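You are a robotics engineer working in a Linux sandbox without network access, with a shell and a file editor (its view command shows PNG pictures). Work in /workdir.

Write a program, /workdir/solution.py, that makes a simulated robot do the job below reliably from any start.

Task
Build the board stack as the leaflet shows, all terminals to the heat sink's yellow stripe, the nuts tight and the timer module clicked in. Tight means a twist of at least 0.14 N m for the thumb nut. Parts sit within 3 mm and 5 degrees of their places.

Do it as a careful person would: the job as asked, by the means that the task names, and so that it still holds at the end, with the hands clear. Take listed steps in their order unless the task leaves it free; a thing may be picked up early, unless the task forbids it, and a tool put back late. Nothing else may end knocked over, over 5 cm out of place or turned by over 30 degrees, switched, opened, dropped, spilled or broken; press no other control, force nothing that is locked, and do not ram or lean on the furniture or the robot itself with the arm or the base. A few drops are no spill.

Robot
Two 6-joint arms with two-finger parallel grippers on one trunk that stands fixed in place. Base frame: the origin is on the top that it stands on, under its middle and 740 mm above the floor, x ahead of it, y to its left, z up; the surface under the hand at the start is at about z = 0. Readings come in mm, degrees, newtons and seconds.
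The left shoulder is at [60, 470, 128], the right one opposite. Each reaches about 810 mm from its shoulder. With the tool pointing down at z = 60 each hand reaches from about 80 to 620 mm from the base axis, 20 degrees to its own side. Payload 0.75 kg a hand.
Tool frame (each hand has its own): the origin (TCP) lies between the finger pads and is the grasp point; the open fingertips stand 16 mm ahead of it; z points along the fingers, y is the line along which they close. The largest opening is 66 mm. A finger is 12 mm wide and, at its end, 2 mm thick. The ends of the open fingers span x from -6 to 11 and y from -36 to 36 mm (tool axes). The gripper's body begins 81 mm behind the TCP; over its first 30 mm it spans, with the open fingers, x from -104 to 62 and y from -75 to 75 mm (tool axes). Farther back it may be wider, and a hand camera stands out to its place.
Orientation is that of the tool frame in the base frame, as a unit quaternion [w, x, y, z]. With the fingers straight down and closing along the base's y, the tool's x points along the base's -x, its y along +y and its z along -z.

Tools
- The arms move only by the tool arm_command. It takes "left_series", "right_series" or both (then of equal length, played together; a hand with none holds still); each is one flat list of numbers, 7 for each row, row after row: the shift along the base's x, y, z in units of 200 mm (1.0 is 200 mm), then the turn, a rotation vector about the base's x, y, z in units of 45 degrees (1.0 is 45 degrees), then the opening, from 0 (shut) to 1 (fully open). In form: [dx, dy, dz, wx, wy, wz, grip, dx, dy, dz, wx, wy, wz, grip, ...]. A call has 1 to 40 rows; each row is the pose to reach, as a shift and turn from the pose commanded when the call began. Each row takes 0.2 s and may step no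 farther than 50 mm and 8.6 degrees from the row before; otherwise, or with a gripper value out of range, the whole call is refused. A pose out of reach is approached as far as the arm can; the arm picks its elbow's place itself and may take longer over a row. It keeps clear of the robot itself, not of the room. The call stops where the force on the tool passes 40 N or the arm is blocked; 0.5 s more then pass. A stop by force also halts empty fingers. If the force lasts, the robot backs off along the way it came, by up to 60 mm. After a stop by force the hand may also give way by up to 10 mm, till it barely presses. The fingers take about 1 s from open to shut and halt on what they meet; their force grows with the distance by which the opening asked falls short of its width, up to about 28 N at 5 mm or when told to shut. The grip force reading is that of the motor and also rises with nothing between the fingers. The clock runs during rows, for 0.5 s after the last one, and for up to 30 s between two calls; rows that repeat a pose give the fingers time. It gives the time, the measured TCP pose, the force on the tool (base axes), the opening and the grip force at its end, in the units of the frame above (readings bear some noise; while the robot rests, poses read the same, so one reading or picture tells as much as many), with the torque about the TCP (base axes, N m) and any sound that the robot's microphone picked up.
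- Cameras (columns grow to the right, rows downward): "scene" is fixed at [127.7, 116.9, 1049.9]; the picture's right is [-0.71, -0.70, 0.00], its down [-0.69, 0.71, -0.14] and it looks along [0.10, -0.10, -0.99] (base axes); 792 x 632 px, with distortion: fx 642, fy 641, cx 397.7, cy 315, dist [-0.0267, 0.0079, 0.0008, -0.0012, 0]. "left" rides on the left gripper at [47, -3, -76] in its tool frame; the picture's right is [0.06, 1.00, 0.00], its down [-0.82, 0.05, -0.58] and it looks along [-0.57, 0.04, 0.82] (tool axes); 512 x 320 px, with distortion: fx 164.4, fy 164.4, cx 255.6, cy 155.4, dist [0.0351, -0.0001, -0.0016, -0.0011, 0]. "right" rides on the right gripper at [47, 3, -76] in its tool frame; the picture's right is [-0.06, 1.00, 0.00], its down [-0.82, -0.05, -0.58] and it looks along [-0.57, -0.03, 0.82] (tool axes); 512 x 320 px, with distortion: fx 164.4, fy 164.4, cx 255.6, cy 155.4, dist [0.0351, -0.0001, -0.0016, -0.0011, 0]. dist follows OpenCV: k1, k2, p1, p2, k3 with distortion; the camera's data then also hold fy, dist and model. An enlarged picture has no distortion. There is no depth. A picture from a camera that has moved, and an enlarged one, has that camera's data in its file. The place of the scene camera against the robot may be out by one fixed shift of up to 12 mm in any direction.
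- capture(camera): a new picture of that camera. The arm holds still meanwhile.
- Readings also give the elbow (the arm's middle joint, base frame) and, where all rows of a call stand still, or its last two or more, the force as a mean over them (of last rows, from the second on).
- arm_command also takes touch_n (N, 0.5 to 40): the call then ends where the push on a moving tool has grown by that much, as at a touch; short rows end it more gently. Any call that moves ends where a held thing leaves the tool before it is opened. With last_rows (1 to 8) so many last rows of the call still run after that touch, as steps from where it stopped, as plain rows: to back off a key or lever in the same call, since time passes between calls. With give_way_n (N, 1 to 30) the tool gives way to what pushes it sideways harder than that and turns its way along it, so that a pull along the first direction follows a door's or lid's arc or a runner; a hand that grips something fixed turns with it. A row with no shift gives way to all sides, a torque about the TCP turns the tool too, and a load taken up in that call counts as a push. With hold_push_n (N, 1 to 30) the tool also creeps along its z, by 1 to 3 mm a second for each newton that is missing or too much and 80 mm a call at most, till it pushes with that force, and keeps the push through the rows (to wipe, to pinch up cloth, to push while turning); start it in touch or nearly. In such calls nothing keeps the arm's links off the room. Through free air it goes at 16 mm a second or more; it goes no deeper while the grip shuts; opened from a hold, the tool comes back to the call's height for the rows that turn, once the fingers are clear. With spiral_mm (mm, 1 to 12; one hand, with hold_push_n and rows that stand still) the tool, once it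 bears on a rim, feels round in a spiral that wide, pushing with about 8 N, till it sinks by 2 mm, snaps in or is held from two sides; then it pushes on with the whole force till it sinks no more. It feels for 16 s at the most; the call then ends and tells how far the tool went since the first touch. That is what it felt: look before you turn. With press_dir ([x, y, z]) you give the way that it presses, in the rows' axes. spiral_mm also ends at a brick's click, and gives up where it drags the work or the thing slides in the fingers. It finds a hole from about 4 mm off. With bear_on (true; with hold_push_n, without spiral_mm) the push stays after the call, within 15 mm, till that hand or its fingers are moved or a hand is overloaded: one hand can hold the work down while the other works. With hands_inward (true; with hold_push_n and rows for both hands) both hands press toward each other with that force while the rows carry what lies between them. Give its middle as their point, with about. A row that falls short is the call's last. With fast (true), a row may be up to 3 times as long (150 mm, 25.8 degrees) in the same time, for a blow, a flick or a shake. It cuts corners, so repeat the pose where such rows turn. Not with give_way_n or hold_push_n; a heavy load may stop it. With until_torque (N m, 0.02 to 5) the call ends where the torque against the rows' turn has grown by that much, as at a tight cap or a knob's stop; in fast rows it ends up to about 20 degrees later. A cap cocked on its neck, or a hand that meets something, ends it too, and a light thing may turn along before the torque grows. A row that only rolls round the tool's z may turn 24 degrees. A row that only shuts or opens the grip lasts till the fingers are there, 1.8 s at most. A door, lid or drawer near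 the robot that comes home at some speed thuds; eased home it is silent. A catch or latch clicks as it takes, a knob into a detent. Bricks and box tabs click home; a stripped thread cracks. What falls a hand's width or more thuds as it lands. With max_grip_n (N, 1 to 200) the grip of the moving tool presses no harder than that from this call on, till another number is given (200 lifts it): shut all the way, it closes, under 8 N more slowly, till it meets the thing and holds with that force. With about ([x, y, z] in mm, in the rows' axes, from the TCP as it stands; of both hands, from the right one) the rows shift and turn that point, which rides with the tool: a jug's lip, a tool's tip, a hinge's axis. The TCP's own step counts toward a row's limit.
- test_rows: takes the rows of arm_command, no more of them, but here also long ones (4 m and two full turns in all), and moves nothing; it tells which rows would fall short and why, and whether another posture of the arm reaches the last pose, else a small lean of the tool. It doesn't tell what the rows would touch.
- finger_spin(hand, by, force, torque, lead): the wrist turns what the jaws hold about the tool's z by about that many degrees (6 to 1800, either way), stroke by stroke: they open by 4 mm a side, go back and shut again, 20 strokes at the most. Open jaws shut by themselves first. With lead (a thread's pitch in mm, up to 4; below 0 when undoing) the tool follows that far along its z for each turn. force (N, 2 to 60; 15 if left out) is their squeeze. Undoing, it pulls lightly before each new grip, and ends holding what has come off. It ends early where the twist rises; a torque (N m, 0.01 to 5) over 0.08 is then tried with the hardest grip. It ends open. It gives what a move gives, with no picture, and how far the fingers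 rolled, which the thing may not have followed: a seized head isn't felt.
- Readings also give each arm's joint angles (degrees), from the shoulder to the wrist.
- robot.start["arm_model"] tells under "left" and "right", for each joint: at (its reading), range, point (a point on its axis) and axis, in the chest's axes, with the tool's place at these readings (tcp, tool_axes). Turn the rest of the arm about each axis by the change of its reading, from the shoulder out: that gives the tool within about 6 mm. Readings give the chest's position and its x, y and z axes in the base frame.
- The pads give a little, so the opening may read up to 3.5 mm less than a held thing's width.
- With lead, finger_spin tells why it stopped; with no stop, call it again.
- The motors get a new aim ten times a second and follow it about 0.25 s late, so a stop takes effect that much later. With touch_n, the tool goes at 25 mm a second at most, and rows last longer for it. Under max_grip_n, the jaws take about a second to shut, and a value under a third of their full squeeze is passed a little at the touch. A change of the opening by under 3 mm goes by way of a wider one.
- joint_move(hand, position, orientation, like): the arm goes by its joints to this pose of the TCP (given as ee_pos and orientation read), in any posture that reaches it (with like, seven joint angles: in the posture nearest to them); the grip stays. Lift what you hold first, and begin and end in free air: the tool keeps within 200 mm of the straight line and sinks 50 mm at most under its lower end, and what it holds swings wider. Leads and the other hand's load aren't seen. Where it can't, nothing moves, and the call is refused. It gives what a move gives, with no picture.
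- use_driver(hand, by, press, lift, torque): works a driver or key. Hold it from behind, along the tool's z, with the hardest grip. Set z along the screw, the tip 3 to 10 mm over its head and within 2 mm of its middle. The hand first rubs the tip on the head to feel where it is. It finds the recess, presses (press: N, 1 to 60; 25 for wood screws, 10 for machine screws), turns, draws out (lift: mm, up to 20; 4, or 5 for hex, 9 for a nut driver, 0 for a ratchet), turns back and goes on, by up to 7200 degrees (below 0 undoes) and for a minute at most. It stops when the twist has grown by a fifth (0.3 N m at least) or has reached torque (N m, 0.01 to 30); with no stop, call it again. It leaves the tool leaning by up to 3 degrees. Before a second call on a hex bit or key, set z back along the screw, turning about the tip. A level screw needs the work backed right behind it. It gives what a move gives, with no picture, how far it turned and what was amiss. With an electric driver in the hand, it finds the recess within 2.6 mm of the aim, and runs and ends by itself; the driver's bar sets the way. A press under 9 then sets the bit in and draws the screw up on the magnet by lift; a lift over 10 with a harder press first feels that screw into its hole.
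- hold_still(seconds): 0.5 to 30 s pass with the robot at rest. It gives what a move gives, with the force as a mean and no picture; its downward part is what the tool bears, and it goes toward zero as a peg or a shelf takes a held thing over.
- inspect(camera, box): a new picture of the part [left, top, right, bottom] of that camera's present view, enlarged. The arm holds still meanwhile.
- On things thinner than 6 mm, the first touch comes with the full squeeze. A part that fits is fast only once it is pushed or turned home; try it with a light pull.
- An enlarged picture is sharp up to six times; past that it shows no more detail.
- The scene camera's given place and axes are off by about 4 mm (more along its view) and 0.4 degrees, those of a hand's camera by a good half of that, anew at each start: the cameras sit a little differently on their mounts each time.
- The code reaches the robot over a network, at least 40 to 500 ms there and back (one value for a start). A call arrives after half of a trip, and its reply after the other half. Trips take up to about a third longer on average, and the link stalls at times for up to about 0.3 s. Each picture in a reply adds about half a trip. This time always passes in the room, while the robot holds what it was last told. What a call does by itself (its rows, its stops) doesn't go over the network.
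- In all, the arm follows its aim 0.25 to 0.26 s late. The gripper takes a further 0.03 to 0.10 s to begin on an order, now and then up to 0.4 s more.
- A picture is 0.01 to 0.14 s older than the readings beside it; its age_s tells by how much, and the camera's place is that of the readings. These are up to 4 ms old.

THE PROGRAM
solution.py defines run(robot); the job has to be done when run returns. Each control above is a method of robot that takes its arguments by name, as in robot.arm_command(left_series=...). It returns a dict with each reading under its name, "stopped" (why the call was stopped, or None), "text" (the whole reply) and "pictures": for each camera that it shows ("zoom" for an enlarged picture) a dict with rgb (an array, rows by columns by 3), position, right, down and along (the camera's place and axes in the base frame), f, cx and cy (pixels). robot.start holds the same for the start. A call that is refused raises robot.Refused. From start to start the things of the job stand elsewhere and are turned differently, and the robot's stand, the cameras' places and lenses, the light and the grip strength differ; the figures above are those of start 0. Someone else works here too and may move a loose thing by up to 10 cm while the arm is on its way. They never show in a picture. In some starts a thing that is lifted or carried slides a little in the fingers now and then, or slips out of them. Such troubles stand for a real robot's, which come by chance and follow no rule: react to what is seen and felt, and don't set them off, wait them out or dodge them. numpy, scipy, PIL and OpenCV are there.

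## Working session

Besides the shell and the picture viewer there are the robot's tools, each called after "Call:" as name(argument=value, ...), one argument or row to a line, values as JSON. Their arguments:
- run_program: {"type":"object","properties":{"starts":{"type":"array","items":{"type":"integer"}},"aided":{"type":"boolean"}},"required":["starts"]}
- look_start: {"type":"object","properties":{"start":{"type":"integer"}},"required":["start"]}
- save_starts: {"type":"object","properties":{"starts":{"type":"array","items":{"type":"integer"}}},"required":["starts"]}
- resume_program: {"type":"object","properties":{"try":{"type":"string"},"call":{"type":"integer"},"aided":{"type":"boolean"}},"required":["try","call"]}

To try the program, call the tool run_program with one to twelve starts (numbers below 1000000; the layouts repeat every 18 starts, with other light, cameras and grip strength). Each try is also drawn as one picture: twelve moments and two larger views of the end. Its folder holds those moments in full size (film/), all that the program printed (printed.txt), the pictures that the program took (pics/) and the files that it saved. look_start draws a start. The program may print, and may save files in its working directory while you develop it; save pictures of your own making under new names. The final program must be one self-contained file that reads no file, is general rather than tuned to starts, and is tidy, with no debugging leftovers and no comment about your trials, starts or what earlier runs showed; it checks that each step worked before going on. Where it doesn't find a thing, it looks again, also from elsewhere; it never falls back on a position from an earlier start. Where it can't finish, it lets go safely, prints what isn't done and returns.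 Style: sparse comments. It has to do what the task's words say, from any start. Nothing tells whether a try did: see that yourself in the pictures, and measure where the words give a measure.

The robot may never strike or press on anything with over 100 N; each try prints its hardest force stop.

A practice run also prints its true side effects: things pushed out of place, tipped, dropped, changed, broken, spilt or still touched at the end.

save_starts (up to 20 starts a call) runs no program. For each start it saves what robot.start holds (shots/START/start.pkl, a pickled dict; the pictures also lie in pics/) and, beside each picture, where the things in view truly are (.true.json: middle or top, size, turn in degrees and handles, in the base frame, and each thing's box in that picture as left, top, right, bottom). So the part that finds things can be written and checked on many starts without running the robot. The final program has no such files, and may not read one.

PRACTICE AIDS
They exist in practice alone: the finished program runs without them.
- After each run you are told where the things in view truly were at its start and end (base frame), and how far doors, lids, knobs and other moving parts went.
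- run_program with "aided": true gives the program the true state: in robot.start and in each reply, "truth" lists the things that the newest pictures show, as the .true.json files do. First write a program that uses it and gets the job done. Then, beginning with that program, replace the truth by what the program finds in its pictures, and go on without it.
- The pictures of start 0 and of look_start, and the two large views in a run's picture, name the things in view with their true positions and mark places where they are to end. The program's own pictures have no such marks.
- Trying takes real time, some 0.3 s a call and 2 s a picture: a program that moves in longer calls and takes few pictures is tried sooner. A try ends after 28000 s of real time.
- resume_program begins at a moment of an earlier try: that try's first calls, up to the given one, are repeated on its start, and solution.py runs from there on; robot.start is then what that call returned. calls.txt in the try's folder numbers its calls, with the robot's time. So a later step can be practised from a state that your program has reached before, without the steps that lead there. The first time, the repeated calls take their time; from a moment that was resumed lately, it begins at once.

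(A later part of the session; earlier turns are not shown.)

```bash
cd /workdir; ls; wc -l src/*.py dev/*.py; cat build.sh; cat src/0*.py src/10_math.py src/20_shape.py src/25_parts.py
```

```text
__pycache__
build.sh
dev
mont.py
pics
runs
shots
solution.py
src
start0
tmp
  104 src/10_math.py
   98 src/20_shape.py
  177 src/25_parts.py
  144 src/30_view.py
  239 src/35_spot.py
   42 src/40_kin.py
  177 src/45_arm.py
  209 src/50_world.py
  339 src/60_job.py
   52 dev/base.py
    9 dev/ed.py
   12 dev/exp1.py
   95 dev/hooks.py
   17 dev/plot.py
   10 dev/show.py
   44 dev/tools.py
 1768 total
#!/bin/bash
cd /workdir; cat src/[0-8]*.py "$@" > solution.py; python3 -m py_compile solution.py
"""Builds the board stack: three boards, eight spacers, four thumb nuts and the timer module.

Lengths are in mm. A pose is a 4x4 matrix. Parts are located by fitting their edges in the
hand cameras' pictures; the same fits calibrate the arms as the job goes on.
"""
import functools
import itertools

import cv2
import numpy as np
from scipy.spatial import ConvexHull
from scipy.spatial.transform import Rotation

HANDS = ("left", "right")
SIDE = {"left": 1, "right": -1}
OTHER = {"left": "right", "right": "left"}
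EX, EY, EZ = np.eye(3)
norm = np.linalg.norm


class Trouble(Exception):
    """A step did not work; it may at another try."""


class Mistake(Trouble):
    """A part is not where it was thought to be."""


class Lost(Exception):
    """The job cannot go on."""


# ---------------------------------------------------------------- geometry

def unit(v):
    v = np.asarray(v, float)
    return v / (norm(v, axis=-1, keepdims=True) + 1e-12)


def rot(v):
    return cv2.Rodrigues(np.asarray(v, float))[0]


def rotvec(R):
    return Rotation.from_matrix(R).as_rotvec()


def turn(axis, degrees):
    return rot(np.asarray(axis) * np.radians(degrees))


def swing(a, b):
    """The least rotation that takes direction a to direction b."""
    c = np.cross(a, b)
    return rot(unit(c) * np.arctan2(norm(c), np.dot(a, b)))


def angle(a, b):
    return np.degrees(np.arccos(np.clip(unit(a) @ unit(b), -1, 1)))


def heading(v):
    return np.degrees(np.arctan2(v[1], v[0]))


def wrap(degrees):
    return (degrees + 180) % 360 - 180


def pose(p=(0, 0, 0), R=np.eye(3)):
    T = np.eye(4)
    T[:3, :3], T[:3, 3] = R, p
    return T


def inv(T):
    return pose(-T[:3, :3].T @ T[:3, 3], T[:3, :3].T)


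def apply(T, X):
    return np.asarray(X, float) @ T[:3, :3].T + T[:3, 3]


def shifted(T, d):
    return pose(T[:3, 3] + d, T[:3, :3])


def nudged(T, x):
    return pose(T[:3, 3] + x[:3], rot(x[3:]) @ T[:3, :3])


def offset(A, B):
    """The shift and turn x for which nudged(B, x) is A."""
    return np.r_[A[:3, 3] - B[:3, 3], rotvec(A[:3, :3] @ B[:3, :3].T)]


def around(p, reach):
    """The corners of a box that reaches so far from p."""
    return np.asarray(p) + np.array(list(itertools.product((-1, 1), repeat=3))) * reach


DOWN = np.diag([-1.0, 1.0, -1.0])


# ---------------------------------------------------------------- shapes

class Shape:
    """Boxes, upright cylinders and flat marks. Edges are sampled with an outward direction
    and a tone: 1 where the inside is brighter, -1 where darker, 0 where unknown. An edge
    with a facing counts only when it is seen from that side. Edges are sharp within slack."""

    def __init__(self, slack=0.3):
        self.slack = slack
        self.boxes, self.cylinders, self.wedges, self.sides, self.edges = [], [], [], [], []

    def add_edge(self, X, along, out, tone=0, facing=0):
        self.edges.append(np.c_[X, 0 * X + along, 0 * X + out, np.full(len(X), tone), 0 * X + facing])

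    def line(self, a, b, out, n, tone=0, facing=0):
        a, b = np.array(a, float), np.array(b, float)
        self.add_edge(a + np.outer((np.arange(n) + 0.5) / n, b - a), unit(b - a), out, tone, facing)

    def rect(self, x, y, z, lx, ly, nx, ny, tone=0, far_only=False):
        centre, u, v = np.array([x, y, z]), EX * lx / 2, EY * ly / 2
        for side, span, n in ((v, u, nx), (-v, u, nx), (u, v, ny), (-u, v, ny)):
            self.line(centre + side - span, centre + side + span, unit(side), n, tone, -side * far_only)

    def ring(self, x, y, z, r, n, tone=0):
        a = (np.arange(n) + 0.5) * 2 * np.pi / n
        out = np.c_[np.cos(a), np.sin(a), 0 * a]
        self.add_edge(out * r + (x, y, z), np.cross(EZ, out), out, tone)

    def box(self, x, y, z0, z1, lx, ly, n=0):
        self.boxes.append(((x - lx / 2, y - ly / 2, z0), (x + lx / 2, y + ly / 2, z1)))
        for sx, sy in itertools.product((-1, 1), repeat=2) if n else ():
            corner = x + sx * lx / 2, y + sy * ly / 2
            self.line((*corner, z0), (*corner, z1), (sx, sy, 0), n)

    def cylinder(self, x, y, z0, z1, r, n=0):
        self.cylinders.append((x, y, z0, z1, r))
        self.sides += [(x, y, z0 + (z1 - z0) * (i + 0.5) / n, r) for i in range(n)]

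    def include(self, other, at):
        x, y, z = at
        self.boxes += [tuple(np.add(b, at)) for b in other.boxes]
        self.cylinders += [tuple(np.add(c, (x, y, z, z, 0))) for c in other.cylinders]
        self.sides += [tuple(np.add(s, (x, y, z, 0))) for s in other.sides]
        self.edges += [e + np.r_[at, np.zeros(10)] for e in other.edges]

    def samples(self, eye):
        """Rows of point, tangent, outward direction, tone and facing, as seen from eye."""
        rows = list(self.edges)
        if self.sides:
            S = np.array(self.sides)
            d = (eye - S[:, :3]) * (1, 1, 0)
            c = np.minimum(S[:, 3] / (norm(d, axis=1) + 1e-9), 1)[:, None]
            for s in (-1, 1):
                out = unit(d) * c + s * np.cross(EZ, unit(d)) * np.sqrt(1 - c * c)
                rows.append(np.c_[S[:, :3] + out * S[:, 3:], np.tile(EZ, (len(S), 1)), out, np.zeros((len(S), 4))])
        return np.vstack(rows)

    def hides(self, X, eye, grow=-0.15):
        """Which of the points the solids hide from eye."""
        D = eye - X
        X, D = X.T.copy()[:, None], np.where(np.abs(D) < 1e-6, 1e-6, D).T.copy()[:, None]
        hidden = np.zeros(X.shape[2], bool)
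        if self.boxes:
            low, high = np.array(self.boxes).transpose(1, 2, 0)[..., None]
            a, b = (low - grow - X) / D, (high + grow - X) / D
            hidden |= crosses(np.minimum(a, b).max(0), np.maximum(a, b).min(0)).any(0)
        if self.cylinders:
            x, y, z0, z1, r = np.array(self.cylinders).T[..., None]
            x, y = X[0] - x, X[1] - y
            dd, pd = D[0] ** 2 + D[1] ** 2, x * D[0] + y * D[1]
            root = np.sqrt(np.maximum(pd * pd - dd * (x * x + y * y - (r + grow) ** 2), 0))
            a, b = (z0 - grow - X[2]) / D[2], (z1 + grow - X[2]) / D[2]
            hidden |= crosses(np.maximum((-pd - root) / dd, np.minimum(a, b)),
                              np.minimum((-pd + root) / dd, np.maximum(a, b))).any(0)
        for planes in self.wedges:
            rate = planes[:, :3] @ D[:, 0] + 1e-9
            t = (grow - planes[:, 3:] - planes[:, :3] @ X[:, 0]) / rate
            hidden |= crosses(np.where(rate < 0, t, 0).max(0), np.where(rate > 0, t, 1).min(0))
        return hidden

    def depth(self, X):
        """Distance of the points from the boxes and cylinders; negative inside."""
        X = np.asarray(X, float).T.copy()[:, None]
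        outside = []
        if self.boxes:
            low, high = np.array(self.boxes).transpose(1, 2, 0)[..., None]
            outside.append(np.maximum(low - X, X - high))
        if self.cylinders:
            x, y, z0, z1, r = np.array(self.cylinders).T[..., None]
            outside.append(np.array([np.hypot(X[0] - x, X[1] - y) - r, np.maximum(z0 - X[2], X[2] - z1)]))
        depths = [(norm(np.maximum(d, 0), axis=0) + np.minimum(d.max(0), 0)).min(0) for d in outside]
        return np.min([np.full(X.shape[2], 1e6), *depths], 0)


def crosses(enter, leave):
    return np.maximum(enter, 0) < np.minimum(leave, 1)


# The heat sink's frame lies on the table, x along it, the yellow stripe towards -y. A board's
# frame lies in its upper face, the terminals towards -y. Small parts have theirs in the middle.
STUDS = [(-63, 22), (-63, -22), (63, 22), (63, -22)]
SINK_TOP, STANDOFF_TOP, STUD_TOP = 23.5, 32.0, 94.0
PCB, SPACER_LENGTH, NUT_LENGTH = 2.0, 24.0, 14.0
FITTINGS_X, SOCKET_Y, SOCKET_TOP = (-32, 0, 32), 12.0, 7.0
FINGERTIP, FULL_OPENING = np.array([3.5, 0.0, 16.0]), 66.0
LEAFLET_LEAN = 31.5


def sink_shape():
    s = Shape()
    s.box(0, 0, 0, 3, 200, 110)
    s.rect(0, 0, 0.3, 200, 110, 24, 14, -1)
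    s.rect(0, 0, 3, 200, 110, 24, 14, -1, far_only=True)
    s.box(0, 0, 3, SINK_TOP, 155.7, 73.5)
    s.rect(0, 0, SINK_TOP, 155.7, 73.5, 24, 12, 1)
    s.rect(0, -33.3, SINK_TOP, 99.7, 6.5, 16, 3)
    for x, y in STUDS:
        s.box(np.sign(x) * 74, np.sign(y) * 33, 3, 12, 28, 28)
        s.cylinder(x, y, SINK_TOP, STANDOFF_TOP, 5.5)
        s.cylinder(x, y, STANDOFF_TOP, STUD_TOP - 1, 2.8, 20)
    return s


def board_shape(fittings):
    s = Shape()
    s.box(0, 0, -PCB, 0, 140, 58)
    s.rect(0, 0, 0, 140, 58, 22, 10, far_only=True)
    s.rect(0, 0, -PCB, 140, 58, 22, 10)
    s.rect(-21, -8.5, 0, 50.3, 5.7, 10, 2, 1)
    s.rect(25, -7.7, 1, 22, 7.5, 5, 2, -1)
    for x, y in STUDS:
        s.ring(x, y, 0, 6.05, 14, 1)
        s.ring(x, y, 0, 3.45, 10)
    for x in (-23.5, 23.5):
        s.box(x, -20.3, 0, 11.7, 41.2, 12.6)
        s.rect(x, -20.3, 11.7, 41.2, 12.6, 8, 3)
    for x, fitting in zip(FITTINGS_X, fittings):
        if fitting == "coil":
            s.cylinder(x, 12, 0, 15, 13)
        elif fitting == "relay":
            s.box(x, 12, 0, 15.7, 21.9, 21.9)
            s.rect(x, 12, 15.7, 21.9, 21.9, 5, 5, 1)
        else:
            s.box(x, SOCKET_Y, 0, SOCKET_TOP, 25, 19)
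            s.rect(x, SOCKET_Y, SOCKET_TOP, 25, 19, 6, 5)
            s.rect(x, 4, SOCKET_TOP, 10.2, 2.9, 5, 2, 1)
    return s


def spacer_shape():
    s = Shape()
    s.cylinder(0, 0, -12, 12, 6, 12)
    for z in (-12, 12):
        s.ring(0, 0, z, 6, 28)
        s.ring(0, 0, z, 4, 14, -1)
        s.ring(0, 0, z, 3.4, 8, -1)
    return s


def nut_shape():
    s = Shape(slack=0.9)
    s.cylinder(0, 0, -1.7, 7, 9.65, 6)
    s.cylinder(0, 0, -7, -1.7, 6, 3)
    for z, r, n, tone in ((7, 9.65, 47, 0), (-1.7, 9.65, 47, 0), (-7, 6, 28, 0), (7, 3.3, 22, 0), (-7, 3.3, 22, 0)):
        s.ring(0, 0, z, r, n, tone)
    return s


def timer_shape():
    s = Shape(slack=0.7)
    s.box(0, 0, -8, 13.7, 25.5, 19.7, 7)
    s.rect(0, 0, 13.7, 25.5, 19.7, 12, 10)
    s.rect(0, 0, -8, 25.5, 19.7, 12, 10)
    s.rect(0, -8.45, 14.2, 10, 3.8, 8, 4)
    for x in (-5, 5):
        s.line((x, -10.35, -4), (x, -10.35, 14), (x, 0, 0), 6)
    s.box(0, 0, -14, -8, 17, 10)
    return s


def fingertips_shape(gap):
    s = Shape()
    for side in (-1, 1):
        tip = FINGERTIP + side * (gap / 2 - 0.13) * EY
        near, far, inward = tip + 4.86 * EX, tip - 4.86 * EX, -side * EY
        s.line(far, near, inward, 12, -1)
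        s.line(near + side * 2.23 * EY, near + (3.9, side * 11.26, -20), EZ, 14, -1)
        s.line(far, far + (-7.16, side * 1.98, -20), inward, 14, -1)
    return s


def finger_section(back):
    """A finger's middle and half width in x, and its inner and outer face, so far back from its tip."""
    return FINGERTIP[0] - 0.08 * back, min(4.9 + 0.28 * back, 24), 0.1 * back, min(2.1 + 0.45 * back, 27)


def fingers_shape(gap):
    s = Shape()
    sections = [(16 - back, *finger_section(back)) for back in (0, 55, 80)]
    for side in (-1, 1):
        corners = [(x + dx, side * (gap / 2 + y), z) for z, x, half, *faces in sections for dx in (-half, half) for y in faces]
        s.wedges.append(np.unique(ConvexHull(corners).equations.round(4), axis=0))
    s.box(0, 0, -110, -70, 60, 150)
    return s


@functools.cache
def gripper_balls(gap):
    """Rows of x, y, z and radius that cover the gripper."""
    balls = [(53, 0, -79, 15), (35, 0, -84, 9), (-50, 0, -135, 16)]
    for back in (1.2, 3.5, 6.5, 10, 15, 21, 28, 36, 45, 55, 66):
        x, half, inner, outer = finger_section(back)
        r = (outer - inner) / 2
        for side, across in itertools.product((-1, 1), (-1, 0, 1)):
            balls.append((x + across * (half - 0.7 * r), side * (gap / 2 + inner + r), 16 - back, r))
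    balls += [(x, y, -97, 18) for x in (-10, 12) for y in range(-63, 64, 18)]
    balls += [(x, y, z, 21) for x, z in ((-80, -135), (-97, -124)) for y in (-10, 10)]
    balls += [(0, 0, z, 38) for z in (-135, -170, -205)]
    return np.array(balls, float)


def leaflet_shape():
    """The sheet, in a frame at the middle of its foot with z up the page."""
    s = Shape()
    s.box(5, 0, 0, 300, 10, 424)
    return s


class Kind:
    """A sort of part: its box from low to high, the point where the pads take it, its widths
    along x and y at that point, and the room that the open fingers leave round it."""

    def __init__(self, name, shape, low, high, grip, widths, room, fittings=()):
        self.name, self.shape, self.widths, self.room, self.fittings = name, shape, widths, room, fittings
        self.grip, self.foot, self.top = np.array(grip, float), -low[2], high[2]
        self.is_board, self.is_round = bool(fittings), widths[0] == widths[1]
        self.spins = range(0, 360, 15 if self.is_round else 180 if self.is_board else 90)
        grid = np.array(list(itertools.product(*(np.linspace(a, b, 2 + int((b - a) / 12))
                                                 for a, b in zip(low, high)))))
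        if self.is_round:
            grid = np.array([turn(EZ, a) @ (high[0], 0, z) for a in range(0, 360, 30) for z in (low[2], high[2])])
        self.hull, self.radius = grid, norm(grid, axis=1).max()

    def width(self, direction):
        return self.widths[int(abs(direction[1]) > abs(direction[0]))]


def board_kind(name, fittings, far_face, height):
    return Kind(name, board_shape(fittings), (-70, -29, -PCB), (70, 29, 16),
                (0, (far_face - 26.6) / 2, height), (140, far_face + 26.6), 18, fittings)


SINK, LEAFLET = sink_shape(), leaflet_shape()
TAN = board_kind("tan board", ("coil", "coil", "coil"), 25, 9.0)
GREEN = board_kind("green board", ("coil", "relay", "coil"), 23, 9.0)
BLUE = board_kind("blue board", ("relay", "socket", "relay"), 21.5, 7.0)
SPACER = Kind("spacer", spacer_shape(), (-6, -6, -12), (6, 6, 12), (0, 0, 4), (12, 12), 16)
NUT = Kind("thumb nut", nut_shape(), (-10, -10, -7), (10, 10, 7), (0, 0, 4), (20, 20), 14)
TIMER = Kind("timer module", timer_shape(), (-13, -10, -14), (13, 10, 14), (0, 0, 5), (26, 20), 20)


class Part:
    def __init__(self, kind, T):
        self.kind, self.T, self.fitted, self.failures = kind, T, False, 0

    @property
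    def p(self):
        return self.T[:3, 3]

    def hides(self, p, view):
        """Whether the part is on the view's line of sight through p."""
        eye, beyond = apply(inv(self.T), [view.T[:3, 3], view.at_height(view.project(p), -5)])
        return self.kind.shape.hides(beyond[None], eye, 3)[0]

cat: 'src/0*.py': No such file or directory
```

```bash
cd /workdir; cat src/30_view.py src/35_spot.py
```

```text
# ---------------------------------------------------------------- pictures

def camera_pose(picture):
    R = np.array([picture["right"], picture["down"], picture["along"]]).T
    return pose(picture["position"], Rotation.from_matrix(R).as_matrix())


def pick_pixels(image, uv):
    uv = uv.astype(np.float32)
    return cv2.remap(image, uv[..., 0], uv[..., 1], cv2.INTER_LINEAR, borderMode=cv2.BORDER_REPLICATE)


class View:
    """An undistorted picture, the camera's pose T and the things known to stand in the way."""

    def __init__(self, picture, T, blockers=()):
        self.picture, self.rgb = picture, np.asarray(picture["rgb"])
        self.f, self.centre = picture["f"], np.array([picture["cx"], picture["cy"]])
        self.T, self.blockers = T, list(blockers)
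        self.size = np.array(self.rgb.shape[1::-1])
        level = cv2.GaussianBlur(self.rgb.astype(np.float32), (0, 0), 0.8) / 120
        grey = level.mean(2, keepdims=True)
        self.tones = np.dstack([grey, 1.5 * (level - grey)])

    @staticmethod
    def pixels(picture, T, X):
        P = apply(inv(T), X)
        return P[..., :2] / np.maximum(P[..., 2:], 1) * picture["f"] + (picture["cx"], picture["cy"])

    def project(self, X):
        return self.pixels(self.picture, self.T, X)

    def rays(self, uv):
        xy = (np.asarray(uv, float) - self.centre) / self.f
        return unit(np.concatenate([xy, np.ones_like(xy[..., :1])], -1) @ self.T[:3, :3].T)

    def at_height(self, uv, z):
        d = self.rays(uv)
        return self.T[:3, 3] + d * (z - self.T[2, 3]) / np.minimum(d[..., 2:], -1e-3)

    def scale(self, p):
        """Pixels to the mm at p."""
        return self.f / max(apply(inv(self.T), p)[2], 1)

    def shows(self, X, margin=3):
        X = np.atleast_2d(X)
        uv = self.project(X)
        seen = ((uv > margin) & (uv < self.size - 1 - margin)).all(1)
        for shape, T, grow in self.blockers:
            seen[seen] = ~shape.hides(apply(inv(T), X[seen]), apply(inv(T), self.T[:3, 3]), grow)
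        return seen

    def outline(self, shape, T):
        """The visible edge samples: their numbers, points, pixels, outward normals and tones."""
        eye = apply(inv(T), self.T[:3, 3])
        S = shape.samples(eye)
        facing = ((eye - S[:, :3]) * S[:, 10:]).sum(1) >= 0
        index = np.flatnonzero(facing & self.shows(apply(T, S[:, :3])))
        index = index[~shape.hides(S[index, :3], eye)]
        S = S[index]
        X = apply(T, S[:, :3])
        uv = self.project(X)
        normal = unit(self.project(X + 0.01 * S[:, 3:6] @ T[:3, :3].T) - uv)[:, ::-1] * (1, -1)
        out = self.project(X + 0.01 * S[:, 6:9] @ T[:3, :3].T) - uv
        normal *= np.where((normal * out).sum(1) < 0, -1, 1)[:, None]
        return index, X, uv, normal, S[:, 9]

    def contrast(self, uv, normal, tone, half=1.0):
        """Strength of an edge across the normals at the pixels uv[sample, candidate]."""
        n = half * normal[:, None]
        step = pick_pixels(self.tones, uv - n) - pick_pixels(self.tones, uv + n)
        return norm(step, axis=2) * (step[..., 0] * tone[:, None] >= 0)

    def find_edges(self, uv, normal, tone, reach):
        """For each sample, how far along its normal the likeliest edge lies, and its strength."""
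        s = np.arange(-np.ceil(reach) - 1, np.ceil(reach) + 1.1, 0.5)
        g = self.contrast(uv[:, None] + s[:, None] * normal[:, None], normal, tone)
        peak = (g[:, 1:-1] >= g[:, :-2]) & (g[:, 1:-1] > g[:, 2:]) & (g[:, 1:-1] > 0.025)
        score = peak * g[:, 1:-1] / (g[:, 1:-1] + 0.1) * np.exp(-0.7 * (s[1:-1] / reach) ** 2)
        i, k = np.arange(len(uv)), score.argmax(1) + 1
        a, b, c = g[i, k - 1], g[i, k], g[i, k + 1]
        fine = np.clip(0.25 * (a - c) / np.minimum(a - 2 * b + c, -1e-9), -0.25, 0.25)
        return s[k] + fine, b * peak[i, k - 1]

    def slide(self, shape, T, reach):
        """T shifted across the view, by up to reach mm, to where the outline matches best."""
        _, X, uv, normal, tone = self.outline(shape, T)
        if len(X) < 8:
            return T
        scale = self.f / apply(inv(self.T), X)[:, 2]
        step = max(1.5 / np.median(scale), reach / 16)
        g = np.arange(-reach, reach + step / 2, step)
        moves = np.stack(np.meshgrid(g, g), -1).reshape(-1, 2)
        at = uv[:, None] + scale[:, None, None] * moves
        half = max(1.0, 0.7 * step * np.median(scale))
        across = self.contrast(at, normal, tone, half)
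        along = self.contrast(at, normal[:, ::-1] * (1, -1), 0 * tone, half)
        g = np.maximum(across - along, 0)
        score = (g / (g + 0.1)).mean(0) * (1 - 0.08 * (moves ** 2).sum(1) / reach ** 2)
        return shifted(T, self.T[:3, :2] @ moves[score.argmax()])


class Fit:
    """A shape's pose fitted to its edges in some views.

    spread is how far the pose may lie from the guess: three shifts (mm) and three turns
    (degrees), along the given axes. share is the part of the outline that found an edge."""

    def __init__(self, views, shape, guess, spread, reach=2.0, start=None, axes=np.eye(3)):
        self.T = guess if start is None else start
        weight = np.kron(np.eye(2), axes.T) / np.r_[spread[:3], np.radians(spread[3:])][:, None]
        prior = weight.T @ weight
        self.info, self.share, self.count = prior, 0.0, 0
        for fraction in (1, 0.7, 0.5, 0.3, 0.2, 0.1, 0, 0):
            rows = [r for r in (self.match(v, shape, reach * fraction) for v in views) if r]
            if not rows:
                return
            J, miss, strength, window = (np.concatenate(c) for c in zip(*rows))
            pull, x = offset(guess, self.T), np.zeros(6)
            for _ in range(4):
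                left = miss - J @ x
                w = strength / (strength + 0.08) / (1 + (left / (0.3 * window)) ** 2) ** 2 / (0.45 * window) ** 2
                self.info = J.T @ (w[:, None] * J) + prior
                x = np.linalg.solve(self.info, J.T @ (w * miss) + prior @ pull)
            self.T = nudged(self.T, x)
        good = (strength > 0.035) & (np.abs(miss - J @ x) < 0.45 * window)
        self.count, self.share = int(good.sum()), float(good.mean())

    def match(self, view, shape, reach):
        _, X, uv, normal, tone = view.outline(shape, self.T)
        if len(X) < 6:
            return None
        P = apply(inv(view.T), X)
        window = max(2.2, max(reach, shape.slack) * view.f / np.median(P[:, 2]))
        miss, strength = view.find_edges(uv, normal, tone, window)
        g = np.c_[normal, -(normal * P[:, :2]).sum(1) / P[:, 2]] * view.f / P[:, 2:] @ view.T[:3, :3].T
        return np.c_[g, np.cross(X - self.T[:3, 3], g)], miss, strength, np.full(len(X), window)

    def error(self, p):
        """The likely error (mm) of the place of the point p, which rides with the shape."""
        J = np.c_[np.eye(3), np.cross(np.eye(3), p - self.T[:3, 3]).T]
        return float(np.sqrt(np.trace(J @ np.linalg.solve(self.info, J.T))))


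# ---------------------------------------------------------------- finding things

def straightened(picture):
    K = np.array([[picture["f"], 0, picture["cx"]], [0, picture["f"], picture["cy"]], [0, 0, 1]])
    lens = K.copy()
    lens[1, 1] = picture.get("fy", picture["f"])
    dist = np.array(picture.get("dist", np.zeros(5)), float)
    return {**picture, "rgb": cv2.undistort(np.asarray(picture["rgb"]), lens, dist, None, K)}


def grid_points(xs, ys, z=0.0):
    return np.stack(np.meshgrid(xs, ys, [z]), -1).reshape(-1, 3).astype(float)


CELL = 4
TABLE = grid_points(np.arange(-140, 660, CELL), np.arange(-600, 600, CELL))


@functools.cache
def board_pattern(kind, yaw):
    """Kernels that weigh a plan view for the board's bare ends, terminals and fittings."""
    def kernel(*patches):
        X = np.vstack([grid_points(np.arange(x - w, x + w + 1), np.arange(y - h, y + h + 1)) for x, y, w, h in patches])
        X = X @ turn(EZ, yaw).T
        return (np.histogram2d(X[:, 1], X[:, 0], [np.arange(-25.5, 26) * CELL] * 2)[0] / len(X)).astype(np.float32)

    rim = kernel((-84, 0, 5, 25), (84, 0, 5, 25), (0, 42, 60, 4), (0, -44, 60, 4))
    pattern = [(kind, kernel((-59, 0, 9, 24), (59, 0, 9, 24)) - rim), ("terminals", kernel((0, -20, 42, 5)) - rim)]
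    return pattern + [(name, kernel(*[(x, 12, 9, 9) for x, f in zip(FITTINGS_X, kind.fittings) if f == name]) - rim)
                      for name in ("coil", "relay") if name in kind.fittings]


def table_colour(views):
    """The commonest light, greyish colour where the views meet the table."""
    X = grid_points(np.arange(40, 420, 6), np.arange(-420, 420, 6))
    rgb = np.vstack([v.rgb[tuple(v.project(X[v.shows(X)]).astype(int).T[::-1])] for v in views]) + 1.0
    hue = np.log(rgb[:, ::2] / rgb[:, 1:2])
    keep = (rgb[:, 1] > 0.6 * np.percentile(rgb[:, 1], 90)) & (np.abs(hue) < 0.35).all(1)
    rgb, hue = rgb[keep], hue[keep]
    centre = np.median(hue[hue[:, 0] <= np.percentile(hue[:, 0], 60)], 0)
    for _ in range(4):
        near = norm(hue - centre, axis=1) < 0.05
        centre = hue[near].mean(0)
    return np.median(rgb[near], 0)


class Blob:
    """A patch of a mask: its middle at a given height, and its size (mm) across the view."""

    def __init__(self, view, pixels, z):
        self.pixels = pixels
        self.p = view.at_height(pixels.mean(0), z)
        ray = self.p - view.T[:3, 3]
        flat = (view.rays(pixels) * norm(ray) @ swing(EZ, unit(ray) + 1e-6))[:, :2]
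        self.area = len(pixels) / view.scale(self.p) ** 2 * (unit(ray) @ view.T[:3, 2])
        self.width, self.length = np.sort(cv2.minAreaRect(flat.astype(np.float32))[1]) + 1 / view.scale(self.p)
        centre, (u, v), yaw = cv2.minAreaRect(view.at_height(pixels, z)[:, :2].astype(np.float32))
        self.footprint = pose([*centre, z], turn(EZ, yaw + 90 * (u < v)))
        self.span = max(u, v), min(u, v)
        self.whole = (pixels.min(0) > 0).all() and (pixels.max(0) < view.size - 1).all()


class Colours:
    """A view's colours against the table's: red and blue as log ratios to green, and lightness."""

    def __init__(self, view, table):
        self.view = view
        level = np.log((cv2.GaussianBlur(view.rgb.astype(np.float32), (0, 0), 0.6) / table + 0.04) / 1.04)
        level = level.astype(np.float32)
        self.red, self.blue = level[..., 0] - level[..., 1], level[..., 2] - level[..., 1]
        self.light = level.max(2)
        self.grain = float(np.clip(view.scale(view.at_height(view.size / 2, 0)), 0.4, 12))
        red, blue, light = self.red, self.blue, self.light
        self.bare = (np.abs(red) < 0.05) & (np.abs(blue) < 0.1) & (light > -0.5)
        self.dark = (light < -0.55) & (np.hypot(red, blue) < 0.22)
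        self.yellow = (blue < -0.55) & (red > 0.05) & (red < 0.42) & (light > -0.25)
        self.gleam = light - self.background(light)
        self.pale = (red - self.background(red) > 0.035) & (red < 0.17) & (np.abs(blue + 0.04) < 0.12) & (self.gleam > -0.15)

    def background(self, channel):
        size = (int(70 * self.grain) | 1,) * 2
        weight = self.bare.astype(np.float32)
        return cv2.blur(channel * weight, size) / (cv2.blur(weight, size) + 0.01)

    def share(self, mask, X):
        """Which of the points show the mask; nan where they are out of sight."""
        seen = self.view.shows(X)
        out = np.full(len(X), np.nan)
        out[seen] = mask[tuple(np.round(self.view.project(X[seen])).astype(int).T[::-1])]
        return out

    def blobs(self, mask, z, close=0.0, least=20):
        mask = mask.astype(np.uint8)
        for operation, mm in ((cv2.MORPH_OPEN, 0.8), (cv2.MORPH_CLOSE, close)):
            k = int(mm * self.grain) | 1
            mask = cv2.morphologyEx(mask, operation, cv2.getStructuringElement(cv2.MORPH_ELLIPSE, (k, k)))
        count, labels, stats, _ = cv2.connectedComponentsWithStats(mask)
        return [Blob(self.view, np.argwhere(labels == i)[:, ::-1], z) for i in range(1, count)
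                if stats[i, cv2.CC_STAT_AREA] > max(6, 0.3 * least * self.grain ** 2)]

    def stripes(self):
        return [b.footprint for b in self.blobs(self.yellow | (self.blue < -0.3) & (self.red > 0.05) & (self.light > -0.1), SINK_TOP, 7)
                if 60 < b.span[0] < 125 and b.span[1] < 20]

    def boards(self, possible):
        """Where each board's pattern of colours fits best, with how well it does."""
        red, blue, light = self.red, self.blue, self.light
        green = (red < -0.12) & (blue < -0.12) & (light > -1.2)
        masks = {TAN: ((red > 0.11) & (red < 0.36) & (blue < -0.1) & (blue > -0.55) & (light > -0.6), 8),
                 GREEN: (green, 8), BLUE: ((blue > 0.2) & (red < 0) & (light > -0.5), 10), "terminals": (green, 16),
                 "coil": ((red > 0.16) & (light < -0.1), 19), "relay": ((red > 0.03) & (red < 0.2) & (blue < -0.05) & (light > -0.3), 21)}
        seen = TABLE[self.view.shows(TABLE + 10 * EZ)]
        if not len(seen):
            return []
        xs, ys = (np.arange(a - 20, b + 21, CELL) for a, b in zip(seen.min(0)[:2], seen.max(0)[:2]))
        X = grid_points(xs, ys)
        layers = {name: np.nan_to_num(self.share(mask, X + z * EZ)).reshape(len(ys), -1).astype(np.float32)
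                  for name, (mask, z) in masks.items()}
        allowed, found = possible(X + 10 * EZ), []
        for kind in (TAN, GREEN, BLUE):
            if min(layers[kind].sum(), layers["terminals"].sum()) < 12:
                continue
            scores = []
            for yaw in range(0, 360, 10):
                ends, terminals, *fittings = (np.maximum(cv2.filter2D(layers[name], -1, kernel, borderType=0), 0)
                                              for name, kernel in board_pattern(kind, yaw))
                scores.append(((ends + 0.02) * terminals * np.mean(fittings, 0)).ravel() ** (1 / 3) * allowed)
            yaw, at = np.unravel_index(np.argmax(scores), np.shape(scores))
            found.append((scores[yaw][at], Part(kind, pose(X[at] + 9 * EZ, turn(EZ, 10 * yaw)))))
        return sorted(found, key=lambda f: -f[0])

    def parts(self, possible):
        """Rough guesses at the parts in view, at places that possible(points) allows."""
        red, blue, light = self.red, self.blue, self.light
        found, covered = [], np.zeros(red.shape, np.uint8)
        for score, part in self.boards(possible):
            if score > 0.3 and all(norm(part.p - other.p) > 55 for other in found):
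                found.append(part)
                hull = self.view.project(apply(part.T, part.kind.hull * (1.05, 1.1, 1)))
                cv2.fillConvexPoly(covered, cv2.convexHull(hull.astype(np.int32)), 1)
        brass = (blue < -0.36) & (red > 0.1) & (red < 0.45) & (light > -0.95)
        for kind, mask, area, length, width in ((TIMER, (red > 0.47) & (light > -0.45), (260, 1150), 48, 15),
                                                (NUT, brass, (130, 520), 31, 11),
                                                (SPACER, self.pale, (45, 430), 36, 7)):
            for b in self.blobs(mask, kind.foot + 2, 1.5, area[0]):
                u, v = b.pixels.T
                if not (area[0] < b.area < area[1] and b.length < length and b.width > width and b.whole):
                    continue
                if covered[v, u].mean() > 0.6 or not possible(b.p[None])[0]:
                    continue
                if kind is SPACER and np.percentile(self.gleam[v, u], 90) < 0.1:
                    continue
                found.append(Part(kind, pose(b.p)))
                cv2.fillConvexPoly(covered, cv2.convexHull(b.pixels.astype(np.int32)), 1)
        return found


def find_sink(colours):
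    """The best fit of the heat sink to a yellow stripe in view, or None."""
    view, fits = colours.view, []
    for stripe, flip, along in itertools.product(colours.stripes(), (0, 180), (-12, 0, 12)):
        T = stripe @ pose(R=turn(EZ, flip)) @ pose((along, 33.3, -SINK_TOP))
        fits.append(Fit([view], SINK, T, (20, 20, 8, 2, 2, 6), 5, view.slide(SINK, T, 8)))
    return max((f for f in fits if f.share > 0.5), key=lambda f: f.count, default=None)


def find_leaflet(all_colours, sink):
    """The pose of the leaflet: where a sheet's outline best parts pale from not pale."""
    lean = turn(EY, LEAFLET_LEAN)
    along, up = np.linspace(-200, 200, 21), np.linspace(10, 110, 6)
    inside = np.array([(0, y, 9) for y in along] + [(0, s * 202, z) for z in up for s in (-1, 1)]) @ lean.T
    outside = inside + np.array([(-14, 0, -8)] * len(along) + [(0, s * 20, 0) for _ in up for s in (-1, 1)])
    sheets = [c.pale & (c.light > 0.05) for c in all_colours]

    def best(middle, reach, step, yaws):
        feet = middle + grid_points(*[np.arange(-reach, reach + 1, step)] * 2)
        scores = np.zeros((len(yaws), len(feet)))
        for (i, yaw), (c, sheet) in itertools.product(enumerate(yaws), zip(all_colours, sheets)):
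            a, b = (c.share(sheet, (feet[:, None] + X @ turn(EZ, yaw).T).reshape(-1, 3)) for X in (inside, outside))
            scores[i] += np.nan_to_num(a - b).reshape(len(feet), -1).sum(1)
        i, k = np.nonzero(scores >= scores.max() - 1)
        return feet[k].mean(0), yaws[i].mean()

    foot, yaw = best(sink[:3, 3] + 200 * EX, 130, 13, np.arange(-15, 16, 5))
    foot, yaw = best(foot, 12, 4, yaw + np.arange(-4, 5, 2))
    return pose(foot, turn(EZ, yaw) @ lean)


def resting_poses(kind, guess):
    """Groups of ways that a part may lie at a rough guess, the likely ones first."""
    def turned(R, z, yaws):
        return [pose((*guess[:2, 3], z), turn(EZ, yaw) @ R) for yaw in yaws]

    if kind.is_board:
        tilts = [(EZ, 0, 2), (EZ, 0, 16)] + [(a, s * d, 11) for a, d in ((EX, 17), (EY, 8), (EX + EY, 8), (EX - EY, 8))
                                             for s in (-1, 1)]
        return [[T for axis, tilt, z in tilts for T in turned(turn(axis, tilt), z, [heading(guess[:3, 0]) + yaw])]
                for yaw in (0, 7, -7, 180)]
    if kind is SPACER:
        return [turned(np.eye(3), 12, [0]) + turned(np.eye(3), 18, [0]), turned(turn(EY, 90), 6, range(0, 180, 20))]
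    if kind is NUT:
        return [turned(np.eye(3), 9, [0]) + turned(turn(EY, 180), 9, [0]), turned(turn(EY, 90), 10, range(0, 360, 24))]
    sides = ((EX, 90, 10), (EX, -90, 10), (EY, 90, 13), (EY, -90, 13), (EX, 180, 14))
    return [turned(np.eye(3), 14, range(0, 360, 20)),
            [T for axis, tilt, z in sides for T in turned(turn(axis, tilt), z, range(0, 360, 30))]]


def mark_shows(colours, T):
    """Whether the timer's yellow mark is where this pose puts it."""
    X = np.array([(x, -8.5, 14.2) for x in (-3, 0, 3)] + [(0, -10.5, z) for z in (-3, 3, 9)])
    X = X[~TIMER.shape.hides(X, apply(inv(T), colours.view.T[:3, 3]))]
    seen = colours.share((colours.blue < -0.5) & (colours.red < 0.45), apply(T, X)) if len(X) else []
    return np.nansum(seen) >= 2


def fit_part(colours, kind, guess):
    """The best fit of a resting part near a rough guess, or None."""
    view, best = colours.view, None
    spread, reach = ((15, 15, 10, 12, 12, 10), 5) if kind.is_board else ((8, 8, 4, 1, 1, 20), 2)
    for poses in resting_poses(kind, guess):
        for T in poses:
            T = pose(view.at_height(view.project(guess[:3, 3]), T[2, 3]), T[:3, :3])
            fit = Fit([view], kind.shape, T, spread, reach, view.slide(kind.shape, T, 9))
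            if fit.share > 0.4:
                fit = Fit([view], kind.shape, T, spread, reach / 2, fit.T)
            if (best is None or fit.share > best.share) and (kind is not TIMER or mark_shows(colours, fit.T)):
                best = fit
        if best and best.share > 0.72:
            break
    return best if best and best.share > 0.55 and best.count > 25 else None


def refit(view, kind, T, doubt, tilt=2.0):
    """The fit of a part that should be at T, within doubt mm and tilt degrees."""
    fits = [Fit([view], kind.shape, T, [doubt] * 3 + [tilt, tilt, 4], reach, start)
            for start in (T, view.slide(kind.shape, T, 1.5 * doubt)) for reach in (0.7, 2)]
    return max(fits, key=lambda f: f.share)
```

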